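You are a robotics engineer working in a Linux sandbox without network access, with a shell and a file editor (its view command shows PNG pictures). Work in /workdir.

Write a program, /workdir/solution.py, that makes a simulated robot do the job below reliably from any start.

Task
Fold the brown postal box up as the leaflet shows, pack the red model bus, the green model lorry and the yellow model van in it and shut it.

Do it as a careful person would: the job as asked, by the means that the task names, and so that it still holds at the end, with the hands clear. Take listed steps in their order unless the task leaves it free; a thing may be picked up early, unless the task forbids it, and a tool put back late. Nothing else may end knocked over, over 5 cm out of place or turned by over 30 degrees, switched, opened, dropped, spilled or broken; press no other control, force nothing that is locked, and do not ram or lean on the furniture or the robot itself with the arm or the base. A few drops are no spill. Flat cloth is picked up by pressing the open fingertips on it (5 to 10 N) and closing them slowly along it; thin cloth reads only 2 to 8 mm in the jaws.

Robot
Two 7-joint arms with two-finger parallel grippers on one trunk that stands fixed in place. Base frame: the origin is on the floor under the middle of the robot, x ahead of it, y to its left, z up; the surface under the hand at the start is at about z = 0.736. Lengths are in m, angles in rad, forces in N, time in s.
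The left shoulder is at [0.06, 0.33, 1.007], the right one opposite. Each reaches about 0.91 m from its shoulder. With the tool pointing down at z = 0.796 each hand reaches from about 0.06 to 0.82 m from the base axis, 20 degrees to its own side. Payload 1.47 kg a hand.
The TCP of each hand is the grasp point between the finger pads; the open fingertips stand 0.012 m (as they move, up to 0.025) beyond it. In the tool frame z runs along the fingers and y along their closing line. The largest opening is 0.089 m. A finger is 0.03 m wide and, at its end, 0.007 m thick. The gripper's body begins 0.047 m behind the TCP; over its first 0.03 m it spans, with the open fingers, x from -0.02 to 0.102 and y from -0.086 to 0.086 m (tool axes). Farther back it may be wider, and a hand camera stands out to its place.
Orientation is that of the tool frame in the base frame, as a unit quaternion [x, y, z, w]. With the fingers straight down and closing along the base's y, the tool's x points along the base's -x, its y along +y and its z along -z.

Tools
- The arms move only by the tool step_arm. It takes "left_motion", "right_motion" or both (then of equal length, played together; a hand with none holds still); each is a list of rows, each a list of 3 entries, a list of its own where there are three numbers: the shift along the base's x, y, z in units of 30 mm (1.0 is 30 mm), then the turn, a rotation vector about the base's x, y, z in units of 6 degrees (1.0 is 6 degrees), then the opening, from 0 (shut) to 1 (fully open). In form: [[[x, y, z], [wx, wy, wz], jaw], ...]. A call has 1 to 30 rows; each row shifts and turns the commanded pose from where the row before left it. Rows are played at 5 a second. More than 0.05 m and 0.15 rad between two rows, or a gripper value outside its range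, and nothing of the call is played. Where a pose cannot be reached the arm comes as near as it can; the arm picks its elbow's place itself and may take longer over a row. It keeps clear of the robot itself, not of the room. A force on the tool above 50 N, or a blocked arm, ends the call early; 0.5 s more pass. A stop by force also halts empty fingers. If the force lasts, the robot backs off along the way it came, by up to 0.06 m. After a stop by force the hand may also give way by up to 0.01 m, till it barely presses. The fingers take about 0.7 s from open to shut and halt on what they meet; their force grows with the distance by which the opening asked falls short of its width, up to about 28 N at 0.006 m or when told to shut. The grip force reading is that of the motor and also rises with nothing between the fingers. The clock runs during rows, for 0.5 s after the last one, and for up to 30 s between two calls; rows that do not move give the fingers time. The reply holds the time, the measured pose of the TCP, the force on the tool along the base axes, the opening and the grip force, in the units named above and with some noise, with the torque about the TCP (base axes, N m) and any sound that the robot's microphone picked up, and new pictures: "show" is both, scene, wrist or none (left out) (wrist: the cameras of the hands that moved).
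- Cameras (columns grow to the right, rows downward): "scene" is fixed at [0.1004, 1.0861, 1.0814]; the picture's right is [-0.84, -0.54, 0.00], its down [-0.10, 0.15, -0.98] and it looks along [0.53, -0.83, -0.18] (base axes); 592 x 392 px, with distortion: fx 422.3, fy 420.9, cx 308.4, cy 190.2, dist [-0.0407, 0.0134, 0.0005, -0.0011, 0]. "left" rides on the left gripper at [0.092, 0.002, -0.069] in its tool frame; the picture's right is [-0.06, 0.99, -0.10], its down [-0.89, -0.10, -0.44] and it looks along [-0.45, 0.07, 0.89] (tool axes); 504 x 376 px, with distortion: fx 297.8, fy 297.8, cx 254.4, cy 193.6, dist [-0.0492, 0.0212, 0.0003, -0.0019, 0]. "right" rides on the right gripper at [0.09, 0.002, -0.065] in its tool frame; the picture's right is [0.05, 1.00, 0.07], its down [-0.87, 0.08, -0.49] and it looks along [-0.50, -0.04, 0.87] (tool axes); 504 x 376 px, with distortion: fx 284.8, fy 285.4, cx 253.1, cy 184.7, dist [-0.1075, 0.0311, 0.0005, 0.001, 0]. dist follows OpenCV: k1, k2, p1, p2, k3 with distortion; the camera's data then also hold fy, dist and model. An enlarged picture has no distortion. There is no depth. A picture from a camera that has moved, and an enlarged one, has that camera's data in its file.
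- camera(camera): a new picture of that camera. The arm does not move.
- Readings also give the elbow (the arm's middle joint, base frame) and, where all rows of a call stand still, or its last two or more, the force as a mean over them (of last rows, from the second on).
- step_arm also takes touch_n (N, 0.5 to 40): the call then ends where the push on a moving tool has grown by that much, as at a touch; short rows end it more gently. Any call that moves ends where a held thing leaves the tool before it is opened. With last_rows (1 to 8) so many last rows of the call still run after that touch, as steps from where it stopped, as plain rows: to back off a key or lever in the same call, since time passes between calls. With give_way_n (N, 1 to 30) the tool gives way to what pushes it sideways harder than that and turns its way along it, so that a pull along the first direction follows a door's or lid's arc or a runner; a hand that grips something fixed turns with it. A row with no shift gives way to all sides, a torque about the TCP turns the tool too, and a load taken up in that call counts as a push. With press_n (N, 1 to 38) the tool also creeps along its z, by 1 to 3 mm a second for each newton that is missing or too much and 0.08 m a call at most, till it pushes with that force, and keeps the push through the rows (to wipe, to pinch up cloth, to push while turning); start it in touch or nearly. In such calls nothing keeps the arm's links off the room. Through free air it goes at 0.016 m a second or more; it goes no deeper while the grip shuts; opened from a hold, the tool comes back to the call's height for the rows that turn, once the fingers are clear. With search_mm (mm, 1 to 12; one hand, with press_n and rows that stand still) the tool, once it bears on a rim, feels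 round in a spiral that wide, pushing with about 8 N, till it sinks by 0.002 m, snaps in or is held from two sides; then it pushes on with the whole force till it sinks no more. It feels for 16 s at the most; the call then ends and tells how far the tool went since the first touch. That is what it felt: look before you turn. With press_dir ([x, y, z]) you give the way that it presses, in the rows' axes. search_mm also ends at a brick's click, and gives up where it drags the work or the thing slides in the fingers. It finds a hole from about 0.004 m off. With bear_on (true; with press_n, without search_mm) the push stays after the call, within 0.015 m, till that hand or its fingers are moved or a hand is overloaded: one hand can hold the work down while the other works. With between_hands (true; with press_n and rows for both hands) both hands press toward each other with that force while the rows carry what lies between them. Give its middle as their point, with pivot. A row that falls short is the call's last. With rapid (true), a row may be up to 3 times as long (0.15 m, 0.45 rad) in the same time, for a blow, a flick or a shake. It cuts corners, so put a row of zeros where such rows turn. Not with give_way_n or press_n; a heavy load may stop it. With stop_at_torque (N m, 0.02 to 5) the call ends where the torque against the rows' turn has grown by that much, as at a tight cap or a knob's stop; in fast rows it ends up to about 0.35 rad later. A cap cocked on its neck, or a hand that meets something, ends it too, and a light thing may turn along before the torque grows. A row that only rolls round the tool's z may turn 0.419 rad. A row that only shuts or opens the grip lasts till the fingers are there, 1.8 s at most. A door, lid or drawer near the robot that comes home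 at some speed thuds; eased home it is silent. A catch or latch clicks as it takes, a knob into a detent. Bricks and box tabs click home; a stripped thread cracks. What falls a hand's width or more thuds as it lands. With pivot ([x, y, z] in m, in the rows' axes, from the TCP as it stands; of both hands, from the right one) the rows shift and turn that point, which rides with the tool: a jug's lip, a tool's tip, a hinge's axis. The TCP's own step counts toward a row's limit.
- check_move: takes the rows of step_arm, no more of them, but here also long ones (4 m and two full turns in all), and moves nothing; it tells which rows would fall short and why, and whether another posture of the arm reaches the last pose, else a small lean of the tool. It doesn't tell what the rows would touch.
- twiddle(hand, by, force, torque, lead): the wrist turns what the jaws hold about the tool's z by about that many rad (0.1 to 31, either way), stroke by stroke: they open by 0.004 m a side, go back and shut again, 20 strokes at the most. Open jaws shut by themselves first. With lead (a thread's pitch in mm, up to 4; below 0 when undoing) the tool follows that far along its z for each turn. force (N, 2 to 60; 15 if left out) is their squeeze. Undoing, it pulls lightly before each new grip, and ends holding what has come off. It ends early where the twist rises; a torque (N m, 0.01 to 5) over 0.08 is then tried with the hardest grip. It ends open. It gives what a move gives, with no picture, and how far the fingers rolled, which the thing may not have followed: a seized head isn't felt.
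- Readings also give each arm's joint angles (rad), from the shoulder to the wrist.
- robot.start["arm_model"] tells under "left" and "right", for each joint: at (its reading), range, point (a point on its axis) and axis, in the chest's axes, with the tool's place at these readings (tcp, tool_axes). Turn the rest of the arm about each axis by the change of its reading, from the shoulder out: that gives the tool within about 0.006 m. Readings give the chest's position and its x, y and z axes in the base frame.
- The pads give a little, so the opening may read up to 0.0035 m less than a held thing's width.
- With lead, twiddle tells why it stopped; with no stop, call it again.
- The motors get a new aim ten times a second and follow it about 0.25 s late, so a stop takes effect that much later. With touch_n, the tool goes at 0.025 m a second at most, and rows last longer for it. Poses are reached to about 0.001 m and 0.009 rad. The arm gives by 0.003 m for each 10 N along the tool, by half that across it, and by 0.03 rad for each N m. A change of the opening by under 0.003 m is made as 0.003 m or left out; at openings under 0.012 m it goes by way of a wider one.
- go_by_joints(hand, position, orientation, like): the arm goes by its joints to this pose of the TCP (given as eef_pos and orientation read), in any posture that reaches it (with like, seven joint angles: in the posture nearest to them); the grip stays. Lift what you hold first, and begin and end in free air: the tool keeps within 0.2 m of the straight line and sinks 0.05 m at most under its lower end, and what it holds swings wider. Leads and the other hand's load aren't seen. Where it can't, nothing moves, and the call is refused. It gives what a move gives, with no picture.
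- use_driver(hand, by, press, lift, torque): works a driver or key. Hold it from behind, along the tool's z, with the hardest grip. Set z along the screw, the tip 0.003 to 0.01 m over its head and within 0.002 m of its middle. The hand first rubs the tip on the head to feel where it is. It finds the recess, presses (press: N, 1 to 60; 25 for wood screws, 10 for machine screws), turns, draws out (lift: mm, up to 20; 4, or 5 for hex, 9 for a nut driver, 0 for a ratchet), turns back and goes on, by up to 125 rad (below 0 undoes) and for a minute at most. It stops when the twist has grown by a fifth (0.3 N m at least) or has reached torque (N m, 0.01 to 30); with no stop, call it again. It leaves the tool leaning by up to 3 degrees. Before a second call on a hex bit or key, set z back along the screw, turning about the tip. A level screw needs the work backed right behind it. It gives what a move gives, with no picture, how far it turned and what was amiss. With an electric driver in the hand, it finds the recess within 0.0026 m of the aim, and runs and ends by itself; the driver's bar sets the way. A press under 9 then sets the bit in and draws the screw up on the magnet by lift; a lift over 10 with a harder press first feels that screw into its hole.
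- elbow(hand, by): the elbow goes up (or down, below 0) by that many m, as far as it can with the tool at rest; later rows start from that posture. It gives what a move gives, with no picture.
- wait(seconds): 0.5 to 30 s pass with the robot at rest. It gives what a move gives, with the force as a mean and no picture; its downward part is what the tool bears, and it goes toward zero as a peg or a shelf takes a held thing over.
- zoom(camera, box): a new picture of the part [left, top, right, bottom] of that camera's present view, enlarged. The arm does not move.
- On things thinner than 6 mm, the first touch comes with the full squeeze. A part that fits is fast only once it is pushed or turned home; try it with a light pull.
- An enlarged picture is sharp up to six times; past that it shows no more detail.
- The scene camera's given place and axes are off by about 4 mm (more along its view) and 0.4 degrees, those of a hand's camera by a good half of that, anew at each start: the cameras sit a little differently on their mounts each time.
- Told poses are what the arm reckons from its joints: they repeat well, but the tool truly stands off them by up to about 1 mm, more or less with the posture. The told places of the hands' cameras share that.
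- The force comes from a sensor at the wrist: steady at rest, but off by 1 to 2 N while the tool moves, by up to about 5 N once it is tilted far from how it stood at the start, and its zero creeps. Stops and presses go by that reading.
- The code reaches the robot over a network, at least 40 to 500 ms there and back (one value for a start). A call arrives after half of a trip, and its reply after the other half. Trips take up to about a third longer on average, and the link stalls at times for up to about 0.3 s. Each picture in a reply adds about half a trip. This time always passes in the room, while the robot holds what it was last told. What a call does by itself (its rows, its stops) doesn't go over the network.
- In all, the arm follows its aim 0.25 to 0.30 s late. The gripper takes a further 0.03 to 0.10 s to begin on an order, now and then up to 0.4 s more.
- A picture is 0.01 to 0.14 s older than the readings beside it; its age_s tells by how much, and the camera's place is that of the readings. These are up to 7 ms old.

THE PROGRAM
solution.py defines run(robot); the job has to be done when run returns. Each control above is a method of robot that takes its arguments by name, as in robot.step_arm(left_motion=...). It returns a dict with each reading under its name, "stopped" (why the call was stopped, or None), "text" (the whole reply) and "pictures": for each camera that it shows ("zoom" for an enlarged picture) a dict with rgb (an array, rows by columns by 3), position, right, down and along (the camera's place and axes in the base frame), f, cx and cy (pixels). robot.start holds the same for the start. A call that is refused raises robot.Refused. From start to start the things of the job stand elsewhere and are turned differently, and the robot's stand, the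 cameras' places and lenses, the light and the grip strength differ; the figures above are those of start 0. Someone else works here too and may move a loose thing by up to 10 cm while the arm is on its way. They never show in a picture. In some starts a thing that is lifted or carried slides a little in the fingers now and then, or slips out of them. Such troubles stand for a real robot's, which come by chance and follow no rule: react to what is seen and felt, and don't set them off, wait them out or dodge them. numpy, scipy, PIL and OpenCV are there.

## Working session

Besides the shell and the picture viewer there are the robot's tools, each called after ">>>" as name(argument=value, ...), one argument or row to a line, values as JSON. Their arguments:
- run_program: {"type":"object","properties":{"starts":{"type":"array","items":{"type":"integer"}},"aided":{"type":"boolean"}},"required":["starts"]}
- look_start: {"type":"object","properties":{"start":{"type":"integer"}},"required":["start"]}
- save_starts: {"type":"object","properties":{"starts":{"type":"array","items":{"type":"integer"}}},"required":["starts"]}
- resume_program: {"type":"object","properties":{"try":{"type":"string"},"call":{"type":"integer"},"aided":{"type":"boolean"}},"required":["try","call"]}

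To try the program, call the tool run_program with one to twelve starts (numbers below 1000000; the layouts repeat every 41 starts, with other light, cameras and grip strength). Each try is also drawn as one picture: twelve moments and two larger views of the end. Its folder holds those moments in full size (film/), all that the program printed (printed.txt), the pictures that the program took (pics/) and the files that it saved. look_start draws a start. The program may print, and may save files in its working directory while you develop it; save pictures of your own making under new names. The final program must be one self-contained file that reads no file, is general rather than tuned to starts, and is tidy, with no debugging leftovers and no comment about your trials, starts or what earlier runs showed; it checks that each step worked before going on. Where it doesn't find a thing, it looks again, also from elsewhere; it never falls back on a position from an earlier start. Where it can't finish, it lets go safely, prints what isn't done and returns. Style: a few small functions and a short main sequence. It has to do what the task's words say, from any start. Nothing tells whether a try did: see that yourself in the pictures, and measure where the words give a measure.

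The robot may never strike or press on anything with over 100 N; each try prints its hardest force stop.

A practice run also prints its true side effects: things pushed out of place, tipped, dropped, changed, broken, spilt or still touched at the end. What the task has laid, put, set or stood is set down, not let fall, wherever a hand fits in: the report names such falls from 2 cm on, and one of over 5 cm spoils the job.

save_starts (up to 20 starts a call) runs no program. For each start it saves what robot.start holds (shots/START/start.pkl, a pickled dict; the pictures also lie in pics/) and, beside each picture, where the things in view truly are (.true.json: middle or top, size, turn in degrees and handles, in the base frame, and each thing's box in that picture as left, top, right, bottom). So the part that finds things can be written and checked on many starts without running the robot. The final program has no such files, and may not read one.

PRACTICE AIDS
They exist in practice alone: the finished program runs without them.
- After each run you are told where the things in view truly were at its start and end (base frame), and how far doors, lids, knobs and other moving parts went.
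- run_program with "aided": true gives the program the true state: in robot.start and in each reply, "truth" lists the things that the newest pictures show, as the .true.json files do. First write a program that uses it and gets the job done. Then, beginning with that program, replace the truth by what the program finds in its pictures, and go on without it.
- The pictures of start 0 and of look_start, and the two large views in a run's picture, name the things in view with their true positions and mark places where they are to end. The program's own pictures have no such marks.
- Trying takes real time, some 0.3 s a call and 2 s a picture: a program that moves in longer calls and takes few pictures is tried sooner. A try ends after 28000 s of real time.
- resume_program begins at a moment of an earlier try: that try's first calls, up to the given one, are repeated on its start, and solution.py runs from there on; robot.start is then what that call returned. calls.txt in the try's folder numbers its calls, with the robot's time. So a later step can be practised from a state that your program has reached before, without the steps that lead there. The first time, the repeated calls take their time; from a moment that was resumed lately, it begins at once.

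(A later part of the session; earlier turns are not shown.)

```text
truly, at the end (base frame, m): brown postal box middle [0.434, 0.155, 0.744], turned -90.0 degrees; red model bus middle [0.432, 0.201, 0.756], turned 0.0 degrees; brown postal box inside top [0.435, 0.155, 0.745], turned -90.0 degrees; green model lorry middle [0.435, 0.157, 0.755], turned 180.0 degrees; yellow model van middle [0.66, -0.141, 0.761], turned 87.0 degrees; brown postal box wall top middle [0.365, 0.155, 0.795], turned to 85.6 degrees (shut 90.0, open 0.0); brown postal box inner wall middle [0.369, 0.155, 0.77], turned to 93.6 degrees (shut 90.0, open 0.0); brown postal box front wall middle [0.362, 0.155, 0.769], turned to 89.5 degrees (shut 90.0, open 0.0); brown postal box left side middle [0.433, 0.242, 0.769], turned to 89.5 degrees (shut 90.0, open 0.0); brown postal box right side middle [0.434, 0.068, 0.769], turned to 89.1 degrees (shut 90.0, open 0.0); brown postal box right back ear middle [0.504, 0.097, 0.77], turned to 86.2 degrees (shut 90.0, open 0.0); brown postal box left back ear middle [0.504, 0.214, 0.769], turned to 84.7 degrees (shut 90.0, open 0.0); brown postal box back wall middle [0.527, 0.156, 0.757], turned to 32.7 degrees (shut 90.0, open 0.0); brown postal box left lid wing middle [0.597, 0.235, 0.824], turned to 98.4 degrees (shut 90.0, open 0.0); brown postal box right lid wing middle [0.598, 0.076, 0.824], turned to 95.4 degrees (shut 90.0, open 0.0); brown postal box lid middle [0.605, 0.156, 0.806], turned to -0.7 degrees (shut 90.0, open 0.0)
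truly, parts that move: brown postal box lid turns from 90 (shut) to 0 (open) degrees: 0 at the start, -0.7 to 9.8 on the way, -0.7 at the end; brown postal box left lid wing turns from 90 (shut) to 0 (open) degrees: 0 at the start, 0 to 167.6 on the way, 98.4 at the end; brown postal box back wall turns from 90 (shut) to 0 (open) degrees: -0 at the start, -0.5 to 82.7 on the way, 32.7 at the end; brown postal box left back ear turns from 90 (shut) to 0 (open) degrees: 0 at the start, -32.4 to 159.4 on the way, 84.7 at the end; brown postal box lid flap turns from 90 (shut) to 0 (open) degrees: 0 at the start, 0 to 138.8 on the way, 56.6 at the end; brown postal box right lid wing turns from 90 (shut) to 0 (open) degrees: 0 at the start, 0 to 162.7 on the way, 95.4 at the end; brown postal box left side turns from 90 (shut) to 0 (open) degrees: -0 at the start, -0 to 147.9 on the way, 89.5 at the end; brown postal box right back ear turns from 90 (shut) to 0 (open) degrees: 0 at the start, -29.3 to 158.8 on the way, 86.2 at the end

start 37: the program ran to its end; ended at 855 s after 358 calls; force stops 0; side effects: none; picture: runs/049_start37/film.png
truly, at the start (base frame, m): brown postal box middle [0.433, 0.159, 0.749], turned -61.0 degrees; red model bus middle [0.346, -0.185, 0.768], turned 166.0 degrees; brown postal box inside top [0.434, 0.16, 0.75], turned -61.0 degrees; green model lorry middle [0.4, -0.165, 0.769], turned -62.0 degrees; yellow model van middle [0.468, -0.131, 0.768], turned -141.0 degrees; model board middle [0.412, -0.166, 0.752], turned 106.0 degrees; brown postal box left side middle [0.378, 0.257, 0.749], turned to -0.0 degrees (shut 90.0, open 0.0); brown postal box left back ear middle [0.462, 0.304, 0.749],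 turned to 0.0 degrees (shut 90.0, open 0.0); brown postal box back wall middle [0.517, 0.207, 0.749], turned to -0.0 degrees (shut 90.0, open 0.0); brown postal box left front ear middle [0.293, 0.209, 0.749], turned to -0.0 degrees (shut 90.0, open 0.0); brown postal box front wall middle [0.348, 0.112, 0.749], turned to -0.0 degrees (shut 90.0, open 0.0); brown postal box right front ear middle [0.402, 0.014, 0.749], turned to -0.0 degrees (shut 90.0, open 0.0); brown postal box wall top middle [0.323, 0.098, 0.749], turned to 0.0 degrees (shut 90.0, open 0.0); brown postal box right side middle [0.487, 0.061, 0.749], turned to -0.0 degrees (shut 90.0, open 0.0); brown postal box inner wall middle [0.298, 0.084, 0.749], turned to 0.0 degrees (shut 90.0, open 0.0); brown postal box left lid wing middle [0.551, 0.342, 0.749], turned to 0.0 degrees (shut 90.0, open 0.0)
truly, at the end (base frame, m): brown postal box right lid wing middle [0.349, -0.018, 0.782], turned to 99.6 degrees (shut 90.0, open 0.0); brown postal box left lid wing middle [0.348, 0.14, 0.782], turned to 97.8 degrees (shut 90.0, open 0.0); brown postal box left back ear middle [0.413, 0.119, 0.775], turned to 89.4 degrees (shut 90.0, open 0.0); brown postal box right side middle [0.345, -0.026, 0.775], turned to 89.4 degrees (shut 90.0, open 0.0); brown postal box left side middle [0.344, 0.147, 0.775], turned to 89.5 degrees (shut 90.0, open 0.0); brown postal box lid middle [0.352, 0.06, 0.801], turned to 91.4 degrees (shut 90.0, open 0.0); brown postal box back wall middle [0.417, 0.061, 0.775], turned to 87.5 degrees (shut 90.0, open 0.0); model board middle [0.412, -0.166, 0.752], turned 106.0 degrees; brown postal box wall top middle [0.276, 0.06, 0.8], turned to 86.3 degrees (shut 90.0, open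 0.0); brown postal box lid flap middle [0.285, 0.06, 0.781], turned to 88.2 degrees (shut 90.0, open 0.0); brown postal box inner wall middle [0.28, 0.06, 0.775], turned to 92.9 degrees (shut 90.0, open 0.0); brown postal box front wall middle [0.273, 0.06, 0.775], turned to 89.4 degrees (shut 90.0, open 0.0)
truly, parts that move: brown postal box left side turns from 90 (shut) to 0 (open) degrees: -0 at the start, -0 to 147 on the way, 89.5 at the end; brown postal box left back ear turns from 90 (shut) to 0 (open) degrees: 0 at the start, -28.3 to 159.2 on the way, 89.4 at the end; brown postal box back wall turns from 90 (shut) to 0 (open) degrees: -0 at the start, -0.7 to 90.5 on the way, 87.5 at the end; brown postal box left front ear turns from 90 (shut) to 0 (open) degrees: -0 at the start, -28.4 to 159.5 on the way, 89.6 at the end; brown postal box front wall turns from 90 (shut) to 0 (open) degrees: -0 at the start, -0 to 90.6 on the way, 89.4 at the end; brown postal box right front ear turns from 90 (shut) to 0 (open) degrees: -0 at the start, -49.7 to 158.8 on the way, 89.6 at the end; brown postal box wall top turns from 90 (shut) to 0 (open) degrees: 0 at the start, -0.7 to 87.5 on the way, 86.3 at the end; brown postal box right side turns from 90 (shut) to 0 (open) degrees: -0 at the start, -0 to 152.2 on the way, 89.4 at the end

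start 38: the program ran to its end; ended at 921 s after 379 calls; force stops 0; side effects: none; picture: runs/049_start38/film.png
truly, at the start (base frame, m): brown postal box middle [0.514, 0.033, 0.734], turned -123.0 degrees; red model bus middle [0.417, -0.286, 0.752], turned 157.0 degrees; brown postal box inside top [0.516, 0.032, 0.735], turned -123.0 degrees; green model lorry middle [0.413, -0.23, 0.752], turned -166.0 degrees; yellow model van middle [0.467, -0.177, 0.753], turned -19.0 degrees; model board middle [0.432, -0.237, 0.737], turned 146.0 degrees; light tent light switch middle [0.499, -0.49, 0.836], turned to -10.0 degrees (shut -10.0, open 10.0); brown postal box right side middle [0.453, -0.061, 0.734], turned to -0.0 degrees (shut 90.0, open 0.0); brown postal box right front ear middle [0.371, -0.008, 0.734], turned to -0.0 degrees (shut 90.0, open 0.0); brown postal box wall top middle [0.408, 0.102, 0.734], turned to -0.0 degrees (shut 90.0, open 0.0); brown postal box front wall middle [0.432, 0.086, 0.734], turned to -0.0 degrees (shut 90.0, open 0.0); brown postal box inner wall middle [0.384, 0.117, 0.734], turned to -0.0 degrees (shut 90.0, open 0.0); brown postal box right back ear middle [0.535, -0.113, 0.734], turned to 0.0 degrees (shut 90.0, open 0.0); brown postal box left front ear middle [0.493, 0.18, 0.734], turned to -0.0 degrees (shut 90.0, open 0.0); brown postal box left side middle [0.575, 0.128, 0.734], turned to -0.0 degrees (shut 90.0, open 0.0); brown postal box back wall middle [0.596, -0.019, 0.734], turned to -0.0 degrees (shut 90.0, open 0.0)
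truly, at the end (base frame, m): brown postal box left lid wing middle [0.369, 0.189, 0.766], turned to 97.6 degrees (shut 90.0, open 0.0); brown postal box right lid wing middle [0.369, 0.029, 0.766], turned to 95.6 degrees (shut 90.0, open 0.0); brown postal box left side middle [0.365, 0.196, 0.759], turned to 89.4 degrees (shut 90.0, open 0.0); brown postal box right side middle [0.365, 0.023, 0.759], turned to 89.4 degrees (shut 90.0, open 0.0); brown postal box lid middle [0.372, 0.109, 0.785], turned to 92.1 degrees (shut 90.0, open 0.0); brown postal box back wall middle [0.438, 0.109, 0.759], turned to 87.5 degrees (shut 90.0, open 0.0); brown postal box wall top middle [0.297, 0.109, 0.785], turned to 86.4 degrees (shut 90.0, open 0.0); brown postal box lid flap middle [0.305, 0.109, 0.765], turned to 87.6 degrees (shut 90.0, open 0.0); brown postal box inner wall middle [0.3, 0.109, 0.76], turned to 92.8 degrees (shut 90.0, open 0.0); brown postal box front wall middle [0.293, 0.109, 0.759], turned to 89.4 degrees (shut 90.0, open 0.0); model board middle [0.432, -0.237, 0.737], turned 146.0 degrees; small yellow t-shirt middle [0.51, 0.595, 0.762], its own corners (two of the hem, then the upper outer ends) [[0.458, 0.573, 0.734], [0.464, 0.636, 0.734], [0.482, 0.688, 0.733], [0.556, 0.581, 0.733]], the middle of its top edge [0.493, 0.644, 0.765], 21% lying open
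truly, parts that move: light tent light switch turns from -10 (shut) to 10 (open) degrees: -10 at the start, -10 to -10 on the way, -10 at the end; brown postal box right side turns from 90 (shut) to 0 (open) degrees: -0 at the start, -0 to 148.8 on the way, 89.4 at the end; brown postal box right front ear turns from 90 (shut) to 0 (open) degrees: -0 at the start, -36.3 to 157.7 on the way, 89.6 at the end; brown postal box wall top turns from 90 (shut) to 0 (open) degrees: -0 at the start, -0.3 to 87.7 on the way, 86.4 at the end; brown postal box front wall turns from 90 (shut) to 0 (open) degrees: -0 at the start, -0 to 90.6 on the way, 89.4 at the end; brown postal box inner wall turns from 90 (shut) to 0 (open) degrees: -0 at the start, -0 to 136.3 on the way, 92.8 at the end; brown postal box right back ear turns from 90 (shut) to 0 (open) degrees: 0 at the start, -36.3 to 160.6 on the way, 89.4 at the end; brown postal box left front ear turns from 90 (shut) to 0 (open) degrees: -0 at the start, -35 to 158.7 on the way, 89.6 at the end

start 39: the program ran to its end; ended at 919 s after 396 calls; force stops 0; side effects: none; picture: runs/049_start39/film.png
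truly, at the start (base frame, m): brown postal box middle [0.502, -0.038, 0.746], turned -141.0 degrees; red model bus middle [0.472, -0.306, 0.765], turned 110.0 degrees; brown postal box inside top [0.503, -0.039, 0.748], turned -141.0 degrees; green model lorry middle [0.349, -0.264, 0.764], turned 36.0 degrees; yellow model van middle [0.418, -0.257, 0.765], turned 69.0 degrees; brown postal box front wall middle [0.442, 0.038, 0.746], turned to -0.0 degrees (shut 90.0, open 0.0); brown postal box wall top middle [0.424, 0.061, 0.746], turned to -0.0 degrees (shut 90.0, open 0.0); brown postal box inner wall middle [0.406, 0.083, 0.746], turned to -0.0 degrees (shut 90.0, open 0.0); brown postal box right front ear middle [0.354, -0.031, 0.746], turned to -0.0 degrees (shut 90.0, open 0.0); brown postal box left front ear middle [0.529, 0.108, 0.746], turned to -0.0 degrees (shut 90.0, open 0.0); light tent light switch middle [0.409, -0.598, 0.85], turned to -10.0 degrees (shut -10.0, open 10.0); brown postal box right side middle [0.415, -0.108, 0.746], turned to -0.0 degrees (shut 90.0, open 0.0); brown postal box left side middle [0.59, 0.032, 0.746], turned to -0.0 degrees (shut 90.0, open 0.0); brown postal box back wall middle [0.563, -0.114, 0.746], turned to -0.0 degrees (shut 90.0, open 0.0); model board middle [0.412, -0.284, 0.749], turned 64.0 degrees; brown postal box right back ear middle [0.475, -0.183, 0.746], turned to 0.0 degrees (shut 90.0, open 0.0)
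truly, at the end (base frame, m): brown postal box left lid wing middle [0.388, 0.157, 0.779], turned to 97.4 degrees (shut 90.0, open 0.0); brown postal box right lid wing middle [0.387, -0.003, 0.779], turned to 95.1 degrees (shut 90.0, open 0.0); brown postal box left side middle [0.384, 0.164, 0.772], turned to 89.5 degrees (shut 90.0, open 0.0); brown postal box right side middle [0.383, -0.009, 0.772], turned to 89.5 degrees (shut 90.0, open 0.0); brown postal box lid middle [0.391, 0.078, 0.798], turned to 91.9 degrees (shut 90.0, open 0.0); brown postal box back wall middle [0.456, 0.077, 0.772], turned to 87.5 degrees (shut 90.0, open 0.0); brown postal box wall top middle [0.315, 0.078, 0.798], turned to 85.4 degrees (shut 90.0, open 0.0); brown postal box lid flap middle [0.323, 0.078, 0.778], turned to 87.7 degrees (shut 90.0, open 0.0); brown postal box inner wall middle [0.319, 0.078, 0.773], turned to 93.8 degrees (shut 90.0, open 0.0); brown postal box front wall middle [0.312, 0.078, 0.772], turned to 89.5 degrees (shut 90.0, open 0.0); model board middle [0.412, -0.284, 0.749], turned 64.0 degrees; small yellow t-shirt middle [0.626, 0.457, 0.775], its own corners (two of the hem, then the upper outer ends) [[0.571, 0.445, 0.746], [0.588, 0.506, 0.746], [0.615, 0.553, 0.746], [0.669, 0.435, 0.746]], the middle of its top edge [0.618, 0.509, 0.778], 21% lying open; postal box leaflet middle [0.826, 0.3, 0.877], turned -91.0 degrees
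truly, parts that move: brown postal box front wall turns from 90 (shut) to 0 (open) degrees: -0 at the start, -0 to 90.6 on the way, 89.5 at the end; brown postal box wall top turns from 90 (shut) to 0 (open) degrees: -0 at the start, -0.6 to 86.5 on the way, 85.4 at the end; brown postal box inner wall turns from 90 (shut) to 0 (open) degrees: -0 at the start, -0 to 143.9 on the way, 93.8 at the end; brown postal box right front ear turns from 90 (shut) to 0 (open) degrees: -0 at the start, -35.8 to 159 on the way, 89.6 at the end; brown postal box left front ear turns from 90 (shut) to 0 (open) degrees: -0 at the start, -52 to 158.7 on the way, 89.6 at the end; light tent light switch turns from -10 (shut) to 10 (open) degrees: -10 at the start, -10 to -10 on the way, -10 at the end; brown postal box right side turns from 90 (shut) to 0 (open) degrees: -0 at the start, -0 to 148.7 on the way, 89.5 at the end; brown postal box left side turns from 90 (shut) to 0 (open) degrees: -0 at the start, -0 to 152.9 on the way, 89.5 at the end
```

```bash
cd /workdir && ./sm 049 9
```

```text
== 1 s s LS86 RS87 aj12 IW86 IW68 LS89 IW94 FL58 v:0,-41,15,0 l:1,-1,13,0 b:0,42,14,0 LID93 FL87 [363] end 906.9 
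   [282] goal [456 212  -9] strain 60.0 9.0
   [338]    ! pack>look>look right hand out of reach: row 3 (row 3: the arm is stretched; short by 0.019 m and 0.0 rad)
== 3 s s s s s LS86 RS87 aj11 IW85 IW68 IW93 FL58 b:-1,43,13,0 v:3,-43,14,0 l:2,-2,13,0 LID92 [374] end 964.5 
   [294] goal [360 180  21] strain 33.0 6.0
   [364]    ! shut right hand out of reach: row 11 (row 11: the arm is stretched; short by 0.009 m and 0.017 rad)
   [369]    ! shut right hand out of reach: row 3 (row 3: the arm is stretched; short by 0.007 m and 0.0 rad)
   [369] A step was broken off: a pose is out of reach.
   [370]    ! look>look right hand out of reach: row 2 (row 2: the arm is stretched; short by 0.01 m and 0.0 rad)
== 22 s s s s LS86 RS88 aj10 IW82 IW67 LS89 IW93 LW97 RW99 FL56 l:3,1,13,0 v:-3,-41,14,-1 b:0,43,13,0 LID92 [380] end 823.5 
== 29 s LS86 RS86 aj10 IW83 IW67 LS89 IW93 LW96 FL56 l:1,1,13,0 b:0,43,13,0 v:-5,-40,14,0T180 LID91 [389] end 929.7 
   [214]    ! fold_wing>overfold>prise_up the right forearm leant on something, up to 23 N
   [214]    ! fold_wing>overfold>prise_up stopped in row 6 (right hand): the arm was blocked
   [214] A step was broken off: stopped in row 6 (right hand): the arm was blocked
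   [215]    ! look>look the right forearm leant on something, up to 11 N
   [216]    ! look>look the right forearm leant on something, up to 11 N
   [227]    ! fold_wing>overfold the right forearm leant on something, up to 33 N
   [227]    ! fold_wing>overfold stopped in row 17 (right hand): the arm was blocked (forearm on something outside)
   [227] A step was broken off: stopped in row 17 (right hand): the arm was blocked (forearm on something outside)
   [228]    ! look>look the right forearm leant on something, up to 10 N
== 31 s s s s s LS86 RS88 aj11 IW86 IW67 IW93 LW97 RW75 RW95 FL55 b:-3,43,13,0 v:-2,-43,13,0 l:3,0,14,0 LID92 FL88 [390] end 944.6 
   [247]    ! fold_wing>overfold the right forearm leant on something, up to 29 N
   [247]    ! fold_wing>overfold stopped in row 19 (right hand): the arm was blocked (forearm on something outside)
   [247] A step was broken off: stopped in row 19 (right hand): the arm was blocked (forearm on something outside)
   [248]    ! look>look the right forearm leant on something, up to 8 N
   [249]    ! look>look the right forearm leant on something, up to 8 N
   [260]    ! fold_wing>overfold the right forearm leant on something, up to 20 N
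== 32 s s s s LS86 RS88 aj11 IW86 IW68 IW94 LW98 RW97 aj13 FL57 v:11,-41,15,0 l:2,0,14,0 [450]    ! pack>attempt>set_down right hand out of reach, approached as far as the arm can: row 10 (row 10: joint 1 at its end (1 is at the shoulder); short by 0.015 m and 0.0 rad) [453]    ! pack>look>look right hand out of reach, approached as far as the arm can: row 6 (row 6: joint 1 at its end (1 is at the shoulder); short by 0.016 m and 0.0 rad) LID92 [497] end 1275.4 
   [313] A step was broken off: something is in the way beside the lorry.
   [325] A step was broken off: something is in the way beside the bus.
   [334]    ! pack>lay_flat the right forearm leant on something, up to 24 N
   [334]    ! pack>lay_flat stopped in row 17 (right hand): the arm was blocked
   [334] A step was broken off: stopped in row 17 (right hand): the arm was blocked
   [335]    ! pack>pick the right forearm leant on something, up to 13 N
   [339] A step was broken off: something is in the way beside the lorry.
   [354] A step was broken off: something is in the way beside the bus.
   [363]    ! pack>lay_flat the right forearm leant on something, up to 26 N
== 33 s s LS88 RS85 aj11 IW82 IW66 IW93 LW101 RW97 FL56 v:-1,-43,14,0 b:-1,43,13,0 l:3,2,14,0 LID92 [346] end 865.9 
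== 34 s s s s s s LS87 RS86 aj10 IW84 IW68 IW93 LW98 RW98 FL56 l:3,0,12,0 [343]    ! pack>attempt>set_down right hand out of reach, approached as far as the arm can: row 11 (row 11: joint 1 at its end (1 is at the shoulder); short by 0.011 m and 0.0 rad) [346]    ! pack>look>look right hand out of reach, approached as far as the arm can: row 6 (row 6: joint 1 at its end (1 is at the shoulder); short by 0.018 m and 0.0 rad) b:-1,41,14,0 v:3,-43,14,0 LID92 [429] end 1082.8 
   [343] A step was broken off: a pose is out of reach.
   [384] A step was broken off: something is in the way beside the van.
== 36 s s s s s s LS86 RS85 IW84 IW66 RS89 IW94 LW98 RW96 FL57 b:1,43,13,0 l:3,1,12,0 [377] end 863.7 
   [376] Not done: packing and shutting the box, because the van cannot be found.
== 37 s s s LS86 RS88 aj13 IW84 IW67 LS89 IW93 LW98 RW100 aj14 FL57 v:0,-42,14,0 b:1,43,14,0 l:6,0,14,0 LID91 [358] end 854.0 
== 38 s s s LS86 RS86 aj10 IW79 IW64 IW93 LW98 RW96 FL56 v:5,-42,14,0 [308]    ! pack>attempt>set_down right hand out of reach, approached as far as the arm can: row 10 (row 10: joint 1 at its end (1 is at the shoulder); short by 0.007 m and 0.0 rad) [311]    ! pack>look>look right hand out of reach, approached as far as the arm can: row 7 (row 7: joint 1 at its end (1 is at the shoulder); short by 0.002 m and 0.052 rad) b:-2,42,12,0 l:2,1,13,0 LID92 [379] end 919.8 
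   [308] A step was broken off: a pose is out of reach.
== 39 s s s s LS88 RS86 aj11 IW84 IW72 RS89 IW94 RW98 RW101 FL55 b:2,44,14,-1 l:1,0,13,0 v:0,-42,14,-1 LID92 [396] end 918.4 
   [176]    ! raise_front_wall>carry_up left hand out of reach: row 16 (row 16: the arm would meet the other arm; short by 0.006 m and 0.017 rad)
   [204] look 0.77x2 at 487,-53,-0 e -0.5,0.5,-0.1 RS 81/89 LFE 80/90 FW 87/89 WT 86/86 IW 94/94
Mon Jan  4 17:12:49 2027
```

```bash
cd /workdir && wc -l src/*.py && ./sm 049 30
```

```text
   58 src/a_head.py
  159 src/b_arms.py
   72 src/c_box.py
  127 src/d_see.py
   34 src/e_map.py
   96 src/f_plan.py
  114 src/g_look.py
  142 src/h_fold.py
  157 src/i_pack.py
   55 src/j_shut.py
   47 src/z_main.py
 1061 total
== 1 s s LS86 RS87 aj12 IW86 IW68 LS89 IW94 FL58 v:0,-41,15,0 l:1,-1,13,0 b:0,42,14,0 LID93 FL87 [363] end 906.9 
   [282] goal [456 212  -9] strain 60.0 9.0
   [338]    ! pack>look>look right hand out of reach: row 3 (row 3: the arm is stretched; short by 0.019 m and 0.0 rad)
== 3 s s s s s LS86 RS87 aj11 IW85 IW68 IW93 FL58 b:-1,43,13,0 v:3,-43,14,0 l:2,-2,13,0 LID92 [374] end 964.5 
   [294] goal [360 180  21] strain 33.0 6.0
   [364]    ! shut right hand out of reach: row 11 (row 11: the arm is stretched; short by 0.009 m and 0.017 rad)
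   [369]    ! shut right hand out of reach: row 3 (row 3: the arm is stretched; short by 0.007 m and 0.0 rad)
   [369] A step was broken off: a pose is out of reach.
   [370]    ! look>look right hand out of reach: row 2 (row 2: the arm is stretched; short by 0.01 m and 0.0 rad)
== 22 s s s s LS86 RS88 aj10 IW82 IW67 LS89 IW93 LW97 RW99 FL56 l:3,1,13,0 v:-3,-41,14,-1 b:0,43,13,0 LID92 [380] end 823.5 
== 29 s LS86 RS86 aj10 IW83 IW67 LS89 IW93 LW96 FL56 l:1,1,13,0 b:0,43,13,0 v:-5,-40,14,0T180 LID91 [389] end 929.7 
   [214]    ! fold_wing>overfold>prise_up the right forearm leant on something, up to 23 N
   [214]    ! fold_wing>overfold>prise_up stopped in row 6 (right hand): the arm was blocked
   [214] A step was broken off: stopped in row 6 (right hand): the arm was blocked
   [215]    ! look>look the right forearm leant on something, up to 11 N
   [216]    ! look>look the right forearm leant on something, up to 11 N
   [227]    ! fold_wing>overfold the right forearm leant on something, up to 33 N
   [227]    ! fold_wing>overfold stopped in row 17 (right hand): the arm was blocked (forearm on something outside)
   [227] A step was broken off: stopped in row 17 (right hand): the arm was blocked (forearm on something outside)
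   [228]    ! look>look the right forearm leant on something, up to 10 N
   [229]    ! look>look the right forearm leant on something, up to 7 N
   [342]    ! pack>set_down the right forearm leant on something, up to 39 N
   [342]    ! pack>set_down stopped in row 6 (right hand): the arm was blocked
   [342] A step was broken off: stopped in row 6 (right hand): the arm was blocked
   [343]    ! pack>attempt the right forearm leant on something, up to 20 N
   [343]    ! pack>attempt stopped in row 5 (right hand): the arm was blocked (forearm on something outside)
   [344]    ! pack>attempt the right forearm leant on something, up to 7 N
   [345]    ! pack>look>look the right forearm leant on something, up to 10 N
== 31 s s s s s LS86 RS88 aj11 IW86 IW67 IW93 LW97 RW75 RW95 FL55 b:-3,43,13,0 v:-2,-43,13,0 l:3,0,14,0 LID92 FL88 [390] end 944.6 
   [247]    ! fold_wing>overfold the right forearm leant on something, up to 29 N
   [247]    ! fold_wing>overfold stopped in row 19 (right hand): the arm was blocked (forearm on something outside)
   [247] A step was broken off: stopped in row 19 (right hand): the arm was blocked (forearm on something outside)
   [248]    ! look>look the right forearm leant on something, up to 8 N
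   [249]    ! look>look the right forearm leant on something, up to 8 N
   [260]    ! fold_wing>overfold the right forearm leant on something, up to 20 N
== 32 s s s s LS86 RS88 aj11 IW86 IW68 IW94 LW98 RW97 aj13 FL57 v:11,-41,15,0 l:2,0,14,0 [450]    ! pack>attempt>set_down right hand out of reach, approached as far as the arm can: row 10 (row 10: joint 1 at its end (1 is at the shoulder); short by 0.015 m and 0.0 rad) [453]    ! pack>look>look right hand out of reach, approached as far as the arm can: row 6 (row 6: joint 1 at its end (1 is at the shoulder); short by 0.016 m and 0.0 rad) LID92 [497] end 1275.4 
   [313] A step was broken off: something is in the way beside the lorry.
   [325] A step was broken off: something is in the way beside the bus.
   [334]    ! pack>lay_flat the right forearm leant on something, up to 24 N
   [334]    ! pack>lay_flat stopped in row 17 (right hand): the arm was blocked
   [334] A step was broken off: stopped in row 17 (right hand): the arm was blocked
   [335]    ! pack>pick the right forearm leant on something, up to 13 N
   [339] A step was broken off: something is in the way beside the lorry.
   [354] A step was broken off: something is in the way beside the bus.
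   [363]    ! pack>lay_flat the right forearm leant on something, up to 26 N
   [364]    ! pack>pick the right forearm leant on something, up to 22 N
   [368] A step was broken off: something is in the way beside the lorry.
   [385] A step was broken off: something is in the way beside the bus.
   [399] A step was broken off: something is in the way beside the lorry.
   [414] A step was broken off: something is in the way beside the bus.
   [423]    ! pack>lay_flat the right forearm leant on something, up to 35 N
   [423]    ! pack>lay_flat stopped in row 18 (right hand): the arm was blocked (forearm on something outside)
   [423] A step was broken off: stopped in row 18 (right hand): the arm was blocked (forearm on something outside)
   [424]    ! pack>pick the right forearm leant on something, up to 5 N
   [450] A step was broken off: a pose is out of reach.
   [470] A step was broken off: something is in the way beside the bus.
== 33 s s LS88 RS85 aj11 IW82 IW66 IW93 LW101 RW97 FL56 v:-1,-43,14,0 b:-1,43,13,0 l:3,2,14,0 LID92 [346] end 865.9 
== 34 s s s s s s LS87 RS86 aj10 IW84 IW68 IW93 LW98 RW98 FL56 l:3,0,12,0 [343]    ! pack>attempt>set_down right hand out of reach, approached as far as the arm can: row 11 (row 11: joint 1 at its end (1 is at the shoulder); short by 0.011 m and 0.0 rad) [346]    ! pack>look>look right hand out of reach, approached as far as the arm can: row 6 (row 6: joint 1 at its end (1 is at the shoulder); short by 0.018 m and 0.0 rad) b:-1,41,14,0 v:3,-43,14,0 LID92 [429] end 1082.8 
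   [343] A step was broken off: a pose is out of reach.
   [384] A step was broken off: something is in the way beside the van.
== 36 s s s s s s LS86 RS85 IW84 IW66 RS89 IW94 LW98 RW96 FL57 b:1,43,13,0 l:3,1,12,0 [377] end 863.7 
   [376] Not done: packing and shutting the box, because the van cannot be found.
== 37 s s s LS86 RS88 aj13 IW84 IW67 LS89 IW93 LW98 RW100 aj14 FL57 v:0,-42,14,0 b:1,43,14,0 l:6,0,14,0 LID91 [358] end 854.0 
== 38 s s s LS86 RS86 aj10 IW79 IW64 IW93 LW98 RW96 FL56 v:5,-42,14,0 [308]    ! pack>attempt>set_down right hand out of reach, approached as far as the arm can: row 10 (row 10: joint 1 at its end (1 is at the shoulder); short by 0.007 m and 0.0 rad) [311]    ! pack>look>look right hand out of reach, approached as far as the arm can: row 7 (row 7: joint 1 at its end (1 is at the shoulder); short by 0.002 m and 0.052 rad) b:-2,42,12,0 l:2,1,13,0 LID92 [379] end 919.8 
   [308] A step was broken off: a pose is out of reach.
== 39 s s s s LS88 RS86 aj11 IW84 IW72 RS89 IW94 RW98 RW101 FL55 b:2,44,14,-1 l:1,0,13,0 v:0,-42,14,-1 LID92 [396] end 918.4 
   [176]    ! raise_front_wall>carry_up left hand out of reach: row 16 (row 16: the arm would meet the other arm; short by 0.006 m and 0.017 rad)
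   [204] look 0.77x2 at 487,-53,-0 e -0.5,0.5,-0.1 RS 81/89 LFE 80/90 FW 87/89 WT 86/86 IW 94/94
Mon Jan  4 17:13:18 2027
```

```bash
cd /workdir && cat src/a_head.py src/b_arms.py src/c_box.py
```

```text
"""Folds the postal box, packs the three models in it and shuts it.

Lengths are in mm and angles in degrees. The box's frame lies on the table under the middle of its
floor, with X toward the lid and Y to the left. A hand's pose is [x, y, z, yaw, lean x, lean y, gap]:
the point between its fingertips, its turn, the way its wrist leans, and its opening.
"""
import re
from collections import namedtuple
from contextlib import suppress
from itertools import product

import cv2
import numpy as np
from scipy import ndimage
from scipy.optimize import least_squares
from scipy.spatial.transform import Rotation

SIDE = {'left': 1, 'right': -1}
OTHER = {'left': 'right', 'right': 'left'}
SHOULDER = {hand: np.array([60, 330 * s]) for hand, s in SIDE.items()}
FULL_GAP = 88.8
ELBOW_IN = {'left': 0, 'right': .35}  # In rad; the right forearm bulges toward the light tent.


class Failed(Exception):
    """A step did not work."""


class TooFar(Failed):
    """An arm fell short of its pose."""


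def require(condition, message):
    if not condition:
        raise Failed(message)


def attempt(step, arms, *args):
    """Does a step and tells whether it ran through; if not, the hands let go of what they hold."""
    try:
        step(arms, *args)
        return True
    except Failed as trouble:
        print(f'A step was broken off: {trouble}.')
        arms.loosen()
        return False


def cos_sin(angle):
    return np.cos(np.radians(angle)), np.sin(np.radians(angle))


def turned(xy, angle):
    """Plane vectors turned about the vertical; vectors and angles broadcast."""
    (c, s), (x, y) = cos_sin(angle), np.moveaxis(np.asarray(xy, float), -1, 0)
    return np.stack([c * x - s * y, s * x + c * y], -1)


# ---------------------------------------------------------------- the arms

def tool_axes(pose):
    lean = Rotation.from_rotvec([-pose[5], pose[4], 0], degrees=True)
    return (lean * Rotation.from_euler('z', pose[3], degrees=True)).as_matrix() * [-1, 1, -1]


def finger_reach(pose):
    """From the TCP to the fingertips, which swing on links."""
    return tool_axes(pose)[:, 2] * (np.sqrt(55 ** 2 - (pose[6] / 2 - 9) ** 2) - 30.2)


def give(hand, xy):
    """How many mm the arm gives for each newton with which it presses down there."""
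    return np.linalg.norm(xy - SHOULDER[hand]) / 1100


def shifted(pose, xy=(0, 0), z=0):
    return pose + [*xy, z, 0, 0, 0, 0]


def with_gap(pose, gap):
    return np.append(pose[:6], gap)


def no_lower(pose, z):
    return shifted(pose, z=max(z - pose[2], 0))


class Arms:
    """Moves the hands through poses and keeps the newest readings."""

    def __init__(self, robot):
        self.robot, self.last = robot, robot.start
        self.aim = {hand: np.zeros(7) for hand in SIDE}
        self.aim = {hand: self.measured(hand) for hand in SIDE}
        self.mounts = {hand: np.zeros(6) for hand in SIDE}
        self.pressing, self.clicks = set(), 0

    def measured(self, hand):
        axes = Rotation.from_quat(self.last[f'{hand}_orientation']).as_matrix()
        up = -axes[:, 2]
        lean = up[:2] * np.degrees(np.arccos(min(up[2], 1))) / max(np.hypot(*up[:2]), 1e-9)
        pose = np.array([0, 0, 0, self.aim[hand][3], *lean, self.last[f'{hand}_width'] * 1000])
        rest = tool_axes(pose).T @ axes
        pose[3] -= np.degrees(np.arctan2(rest[1, 0], rest[0, 0]))
        pose[:3] = np.array(self.last[f'{hand}_eef_pos']) * 1000 + finger_reach(pose)
        return pose

    def force(self, hand):
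        return np.array(self.last[f'{hand}_ft_force'])

    def grips(self, hand):
        return self.measured(hand)[6] > self.aim[hand][6] + 1.2

    def aim_here(self, hand):
        pose = self.measured(hand)
        aim = with_gap(pose, self.aim[hand][6])
        aim[:3] += finger_reach(aim) - finger_reach(pose)
        self.aim[hand] = aim

    def row(self, hand, pose):
        old, self.aim[hand] = self.aim[hand], pose
        shift = pose[:3] - finger_reach(pose) - old[:3] + finger_reach(old)
        turn = Rotation.from_matrix(tool_axes(pose) @ tool_axes(old).T).as_rotvec(degrees=True)
        return [(shift / 30).tolist(), (turn / 6).tolist(), float(np.clip(pose[6] / FULL_GAP, 0, 1))]

    def in_steps(self, ways, step):
        legs = max(map(len, ways.values()))
        corners = np.array([[self.aim[hand], *way, *[way[-1]] * (legs - len(way))] for hand, way in ways.items()])
        runs = []
        for a, b in zip(corners.swapaxes(0, 1), corners.swapaxes(0, 1)[1:]):
            shift, turn, gap = (np.linalg.norm(part, axis=1).max() for part in np.split(b - a, (3, 6), 1))
            runs.append(np.linspace(a, b, int(np.ceil(max(1, shift / step, turn / 7.5, gap / min(20, 2 * step)))) + 1)[1:])
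        return np.concatenate(runs)

    def move(self, ways, step=30, **options):
        """Takes the hands together through their poses, step mm a row. Returns False if a touch ended it."""
        poses = self.in_steps(ways, step)
        for _ in range(len(poses) // 30 + 5):
            rows = {f'{hand}_motion': [self.row(hand, pose) for pose in poses[:30, i]] for i, hand in enumerate(ways)}
            self.last = self.robot.step_arm(**rows, **options)
            self.clicks += str(self.last.get('heard')).count('click')
            stop, done = self.last['stopped'], 30
            if stop or 'out of reach' in self.last['text']:
                short = max(np.linalg.norm((self.measured(hand) - self.aim[hand])[:3]) for hand in ways)
                for hand in SIDE if stop else ways:
                    self.aim_here(hand)
                if short > 15 and not stop:
                    raise TooFar('a pose is out of reach')
            if stop and 'as much as was asked' in stop:
                return False
            if stop:
                require('left the tool' in stop, stop)
                done = int(re.search(r'\d+', stop).group()) - 1
            poses = poses[done:]
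            if not len(poses):
                return True
        raise Failed('the arms keep stopping')

    def go(self, hand, *way, **options):
        return self.move({hand: way}, **options)

    def press(self, hand, force, xy=(0, 0), rows=3):
        """Presses straight down, and goes on pressing until the hand is moved."""
        self.go(hand, *[shifted(self.aim[hand], xy)] * rows, press_n=force, press_dir=[0, 0, -1], bear_on=True)
        self.pressing.add(hand)

    def ease_off(self, hand):
        pose = self.measured(hand)
        pose[[2, 6]] = self.aim[hand][[2, 6]]
        self.pressing.discard(hand)
        self.go(hand, shifted(pose, z=14), shifted(pose, z=30), step=8)
        self.aim_here(hand)

    def hop(self, z, goals):
        """Takes the hands up to the height z and across to above their goals."""
        for hand in self.pressing & set(goals):
            self.ease_off(hand)
        starts, ends = ({hand: no_lower(pose, z) for hand, pose in poses.items()} for poses in (self.aim, {**self.aim, **goals}))
        # The wrists turn at whichever end the hands are farther apart, so that their cameras clear each other.
        close, apart = sorted((starts, ends), key=lambda poses: np.linalg.norm((poses['left'] - poses['right'])[:2]))
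        with suppress(TooFar):
            self.move({hand: [starts[hand], np.where(np.arange(7) == 3, close[hand], apart[hand]), ends[hand]] for hand in goals})
        if not all(np.allclose(self.aim[hand], ends[hand]) for hand in goals):
            self.move({hand: [ends[hand]] for hand in goals})

    def loosen(self):
        """Lowers what a hand grips until it is borne, and opens that hand."""
        for hand in set(SIDE) - self.pressing:
            if self.grips(hand):
                with suppress(Failed):
                    self.go(hand, shifted(self.aim[hand], z=-120), step=4, touch_n=3)
                self.go(hand, *[with_gap(self.aim[hand], self.measured(hand)[6] + 16)] * 2)

    def withdraw(self):
        with suppress(Failed, self.robot.Refused):
            for hand in SIDE:
                self.aim_here(hand)
            self.loosen()
            self.hop(900, dict(self.aim))

    def untwist(self, hand, pose):
        """Goes to the pose in the arm's plain posture, in which the wrist can turn a full round outward."""
        x, y = pose[:2] - SHOULDER[hand]
        swing = -SIDE[hand] * np.arctan2(y, x)
        self.last = self.robot.go_by_joints(
            hand=hand, position=((pose[:3] - finger_reach(pose)) / 1000).tolist(),
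            orientation=Rotation.from_matrix(tool_axes(pose)).as_quat().tolist(),
            like=[swing + ELBOW_IN[hand], -.1, -ELBOW_IN[hand], 2, 0, 1.3, swing + np.radians(SIDE[hand] * pose[3] - 180)])
        self.aim[hand] = pose

    def wait(self, seconds):
        self.last = self.robot.wait(seconds=seconds)

    def pictures(self, hands=SIDE):
        return [Picture(hand, self.robot.camera(camera=hand)['pictures'][hand]) for hand in hands]


# ---------------------------------------------------------------- the box

def both_ways(*left_half):
    return [*left_half, *((x, -y) for x, y in reversed(left_half))]


def box_pattern():
    """For each panel: the panel it hangs on, its crease's point nearest the origin, its flat outline."""
    panels = {
        'floor': (None, None, both_ways((-71.5, 86.5), (71.5, 86.5))),
        'front wall': ('floor', (-71.5, 0), both_ways((-71.5, 88), (-122.5, 88))),
        'wall top': ('front wall', (-122.5, 0), both_ways((-122.5, 88), (-129.5, 83.5))),
        'inner wall': ('wall top', (-129.5, 0), both_ways((-129.5, 83.5), (-177, 80.5), (-177, 65), (-180, 63), (-180, 31), (-177, 29))),
        'back wall': ('floor', (71.5, 0), both_ways((71.5, 86.5), (122.6, 86.5))),
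        'lid': ('back wall', (122.6, 0), both_ways((122.6, 83), (255.7, 83))),
        'flap': ('lid', (255.7, 0), both_ways((255.7, 77), (298, 65.5))),
    }
    side = np.array([(-68.2, 86.5), (-68.2, 137), (68.2, 137), (68.2, 86.5)])
    ear = np.array([(68.2, 89.5), (68.2, 135.3), (107, 135.3), (127, 125.5), (127, 89.5)])
    wing = np.array([(129, 82), (135, 95), (147, 107), (164.5, 119), (177, 124.5), (233, 124.5), (248, 82)])
    for name, s in SIDE.items():
        panels[f'{name} side'] = ('floor', (0, s * 86.5), side * (1, s))
        panels[f'{name} front ear'] = (f'{name} side', (-68.2, 0), ear * (-1, s))
        panels[f'{name} back ear'] = (f'{name} side', (68.2, 0), ear * (1, s))
        panels[f'{name} wing'] = ('lid', (0, s * 82), wing * (1, s))
    return panels


PANELS = box_pattern()


class Frame(dict):
    """A place on the table: x, y, z and yaw."""

    def point(self, local):
        local = np.asarray(local, float)
        return np.concatenate([turned(local[..., :2], self['yaw']), local[..., 2:]], -1) + [self[k] for k in 'xyz']

    def pose(self, local, yaw=0, lean=(0, 0), gap=0, pad=None):
        """A hand's pose. With pad, the fingertip on that side is at the point, not the middle of the gap."""
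        pose = np.array([*self.point(local), yaw + self['yaw'], *turned(lean, self['yaw']), gap])
        if pad is not None:
            across = tool_axes(pose)[:, 1]
            pose[:3] -= across * gap / 2 * np.sign(across[:2] @ turned(pad, self['yaw']))
        return pose


class Box(Frame):
    """The box's place and, under each panel's name, the angle of its crease."""

    def folded(self, name, points):
        """Where points of the flat panel (z = 0 in the middle of the card) are now, in the base frame."""
        while PANELS[name][0]:
            hinge = np.array([*PANELS[name][1], 0.])
            axis = np.cross(hinge, [0, 0, 1]) / np.linalg.norm(hinge)
            points = Rotation.from_rotvec(axis * self[name], degrees=True).apply(points - hinge) + hinge
            name = PANELS[name][0]
        return self.point(points + [0, 0, 1.5])

    def face(self, name, eye):
        """The flat outline of the panel's face that is turned to the eye."""
        origin, above = self.folded(name, np.array([[0., 0, 0], [0, 0, 1]]))
        return np.insert(np.array(PANELS[name][2], float), 2, np.copysign(1.5, (eye - origin) @ (above - origin)), 1)

    def faces(self, eye):
        return [self.folded(name, self.face(name, eye)) for name in PANELS]

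    def clear_height(self):
        """A height at which the fingertips pass over the box and the things beside it."""
        return max(self['z'] + 50, np.vstack(self.faces(0))[:, 2].max()) + 40
```

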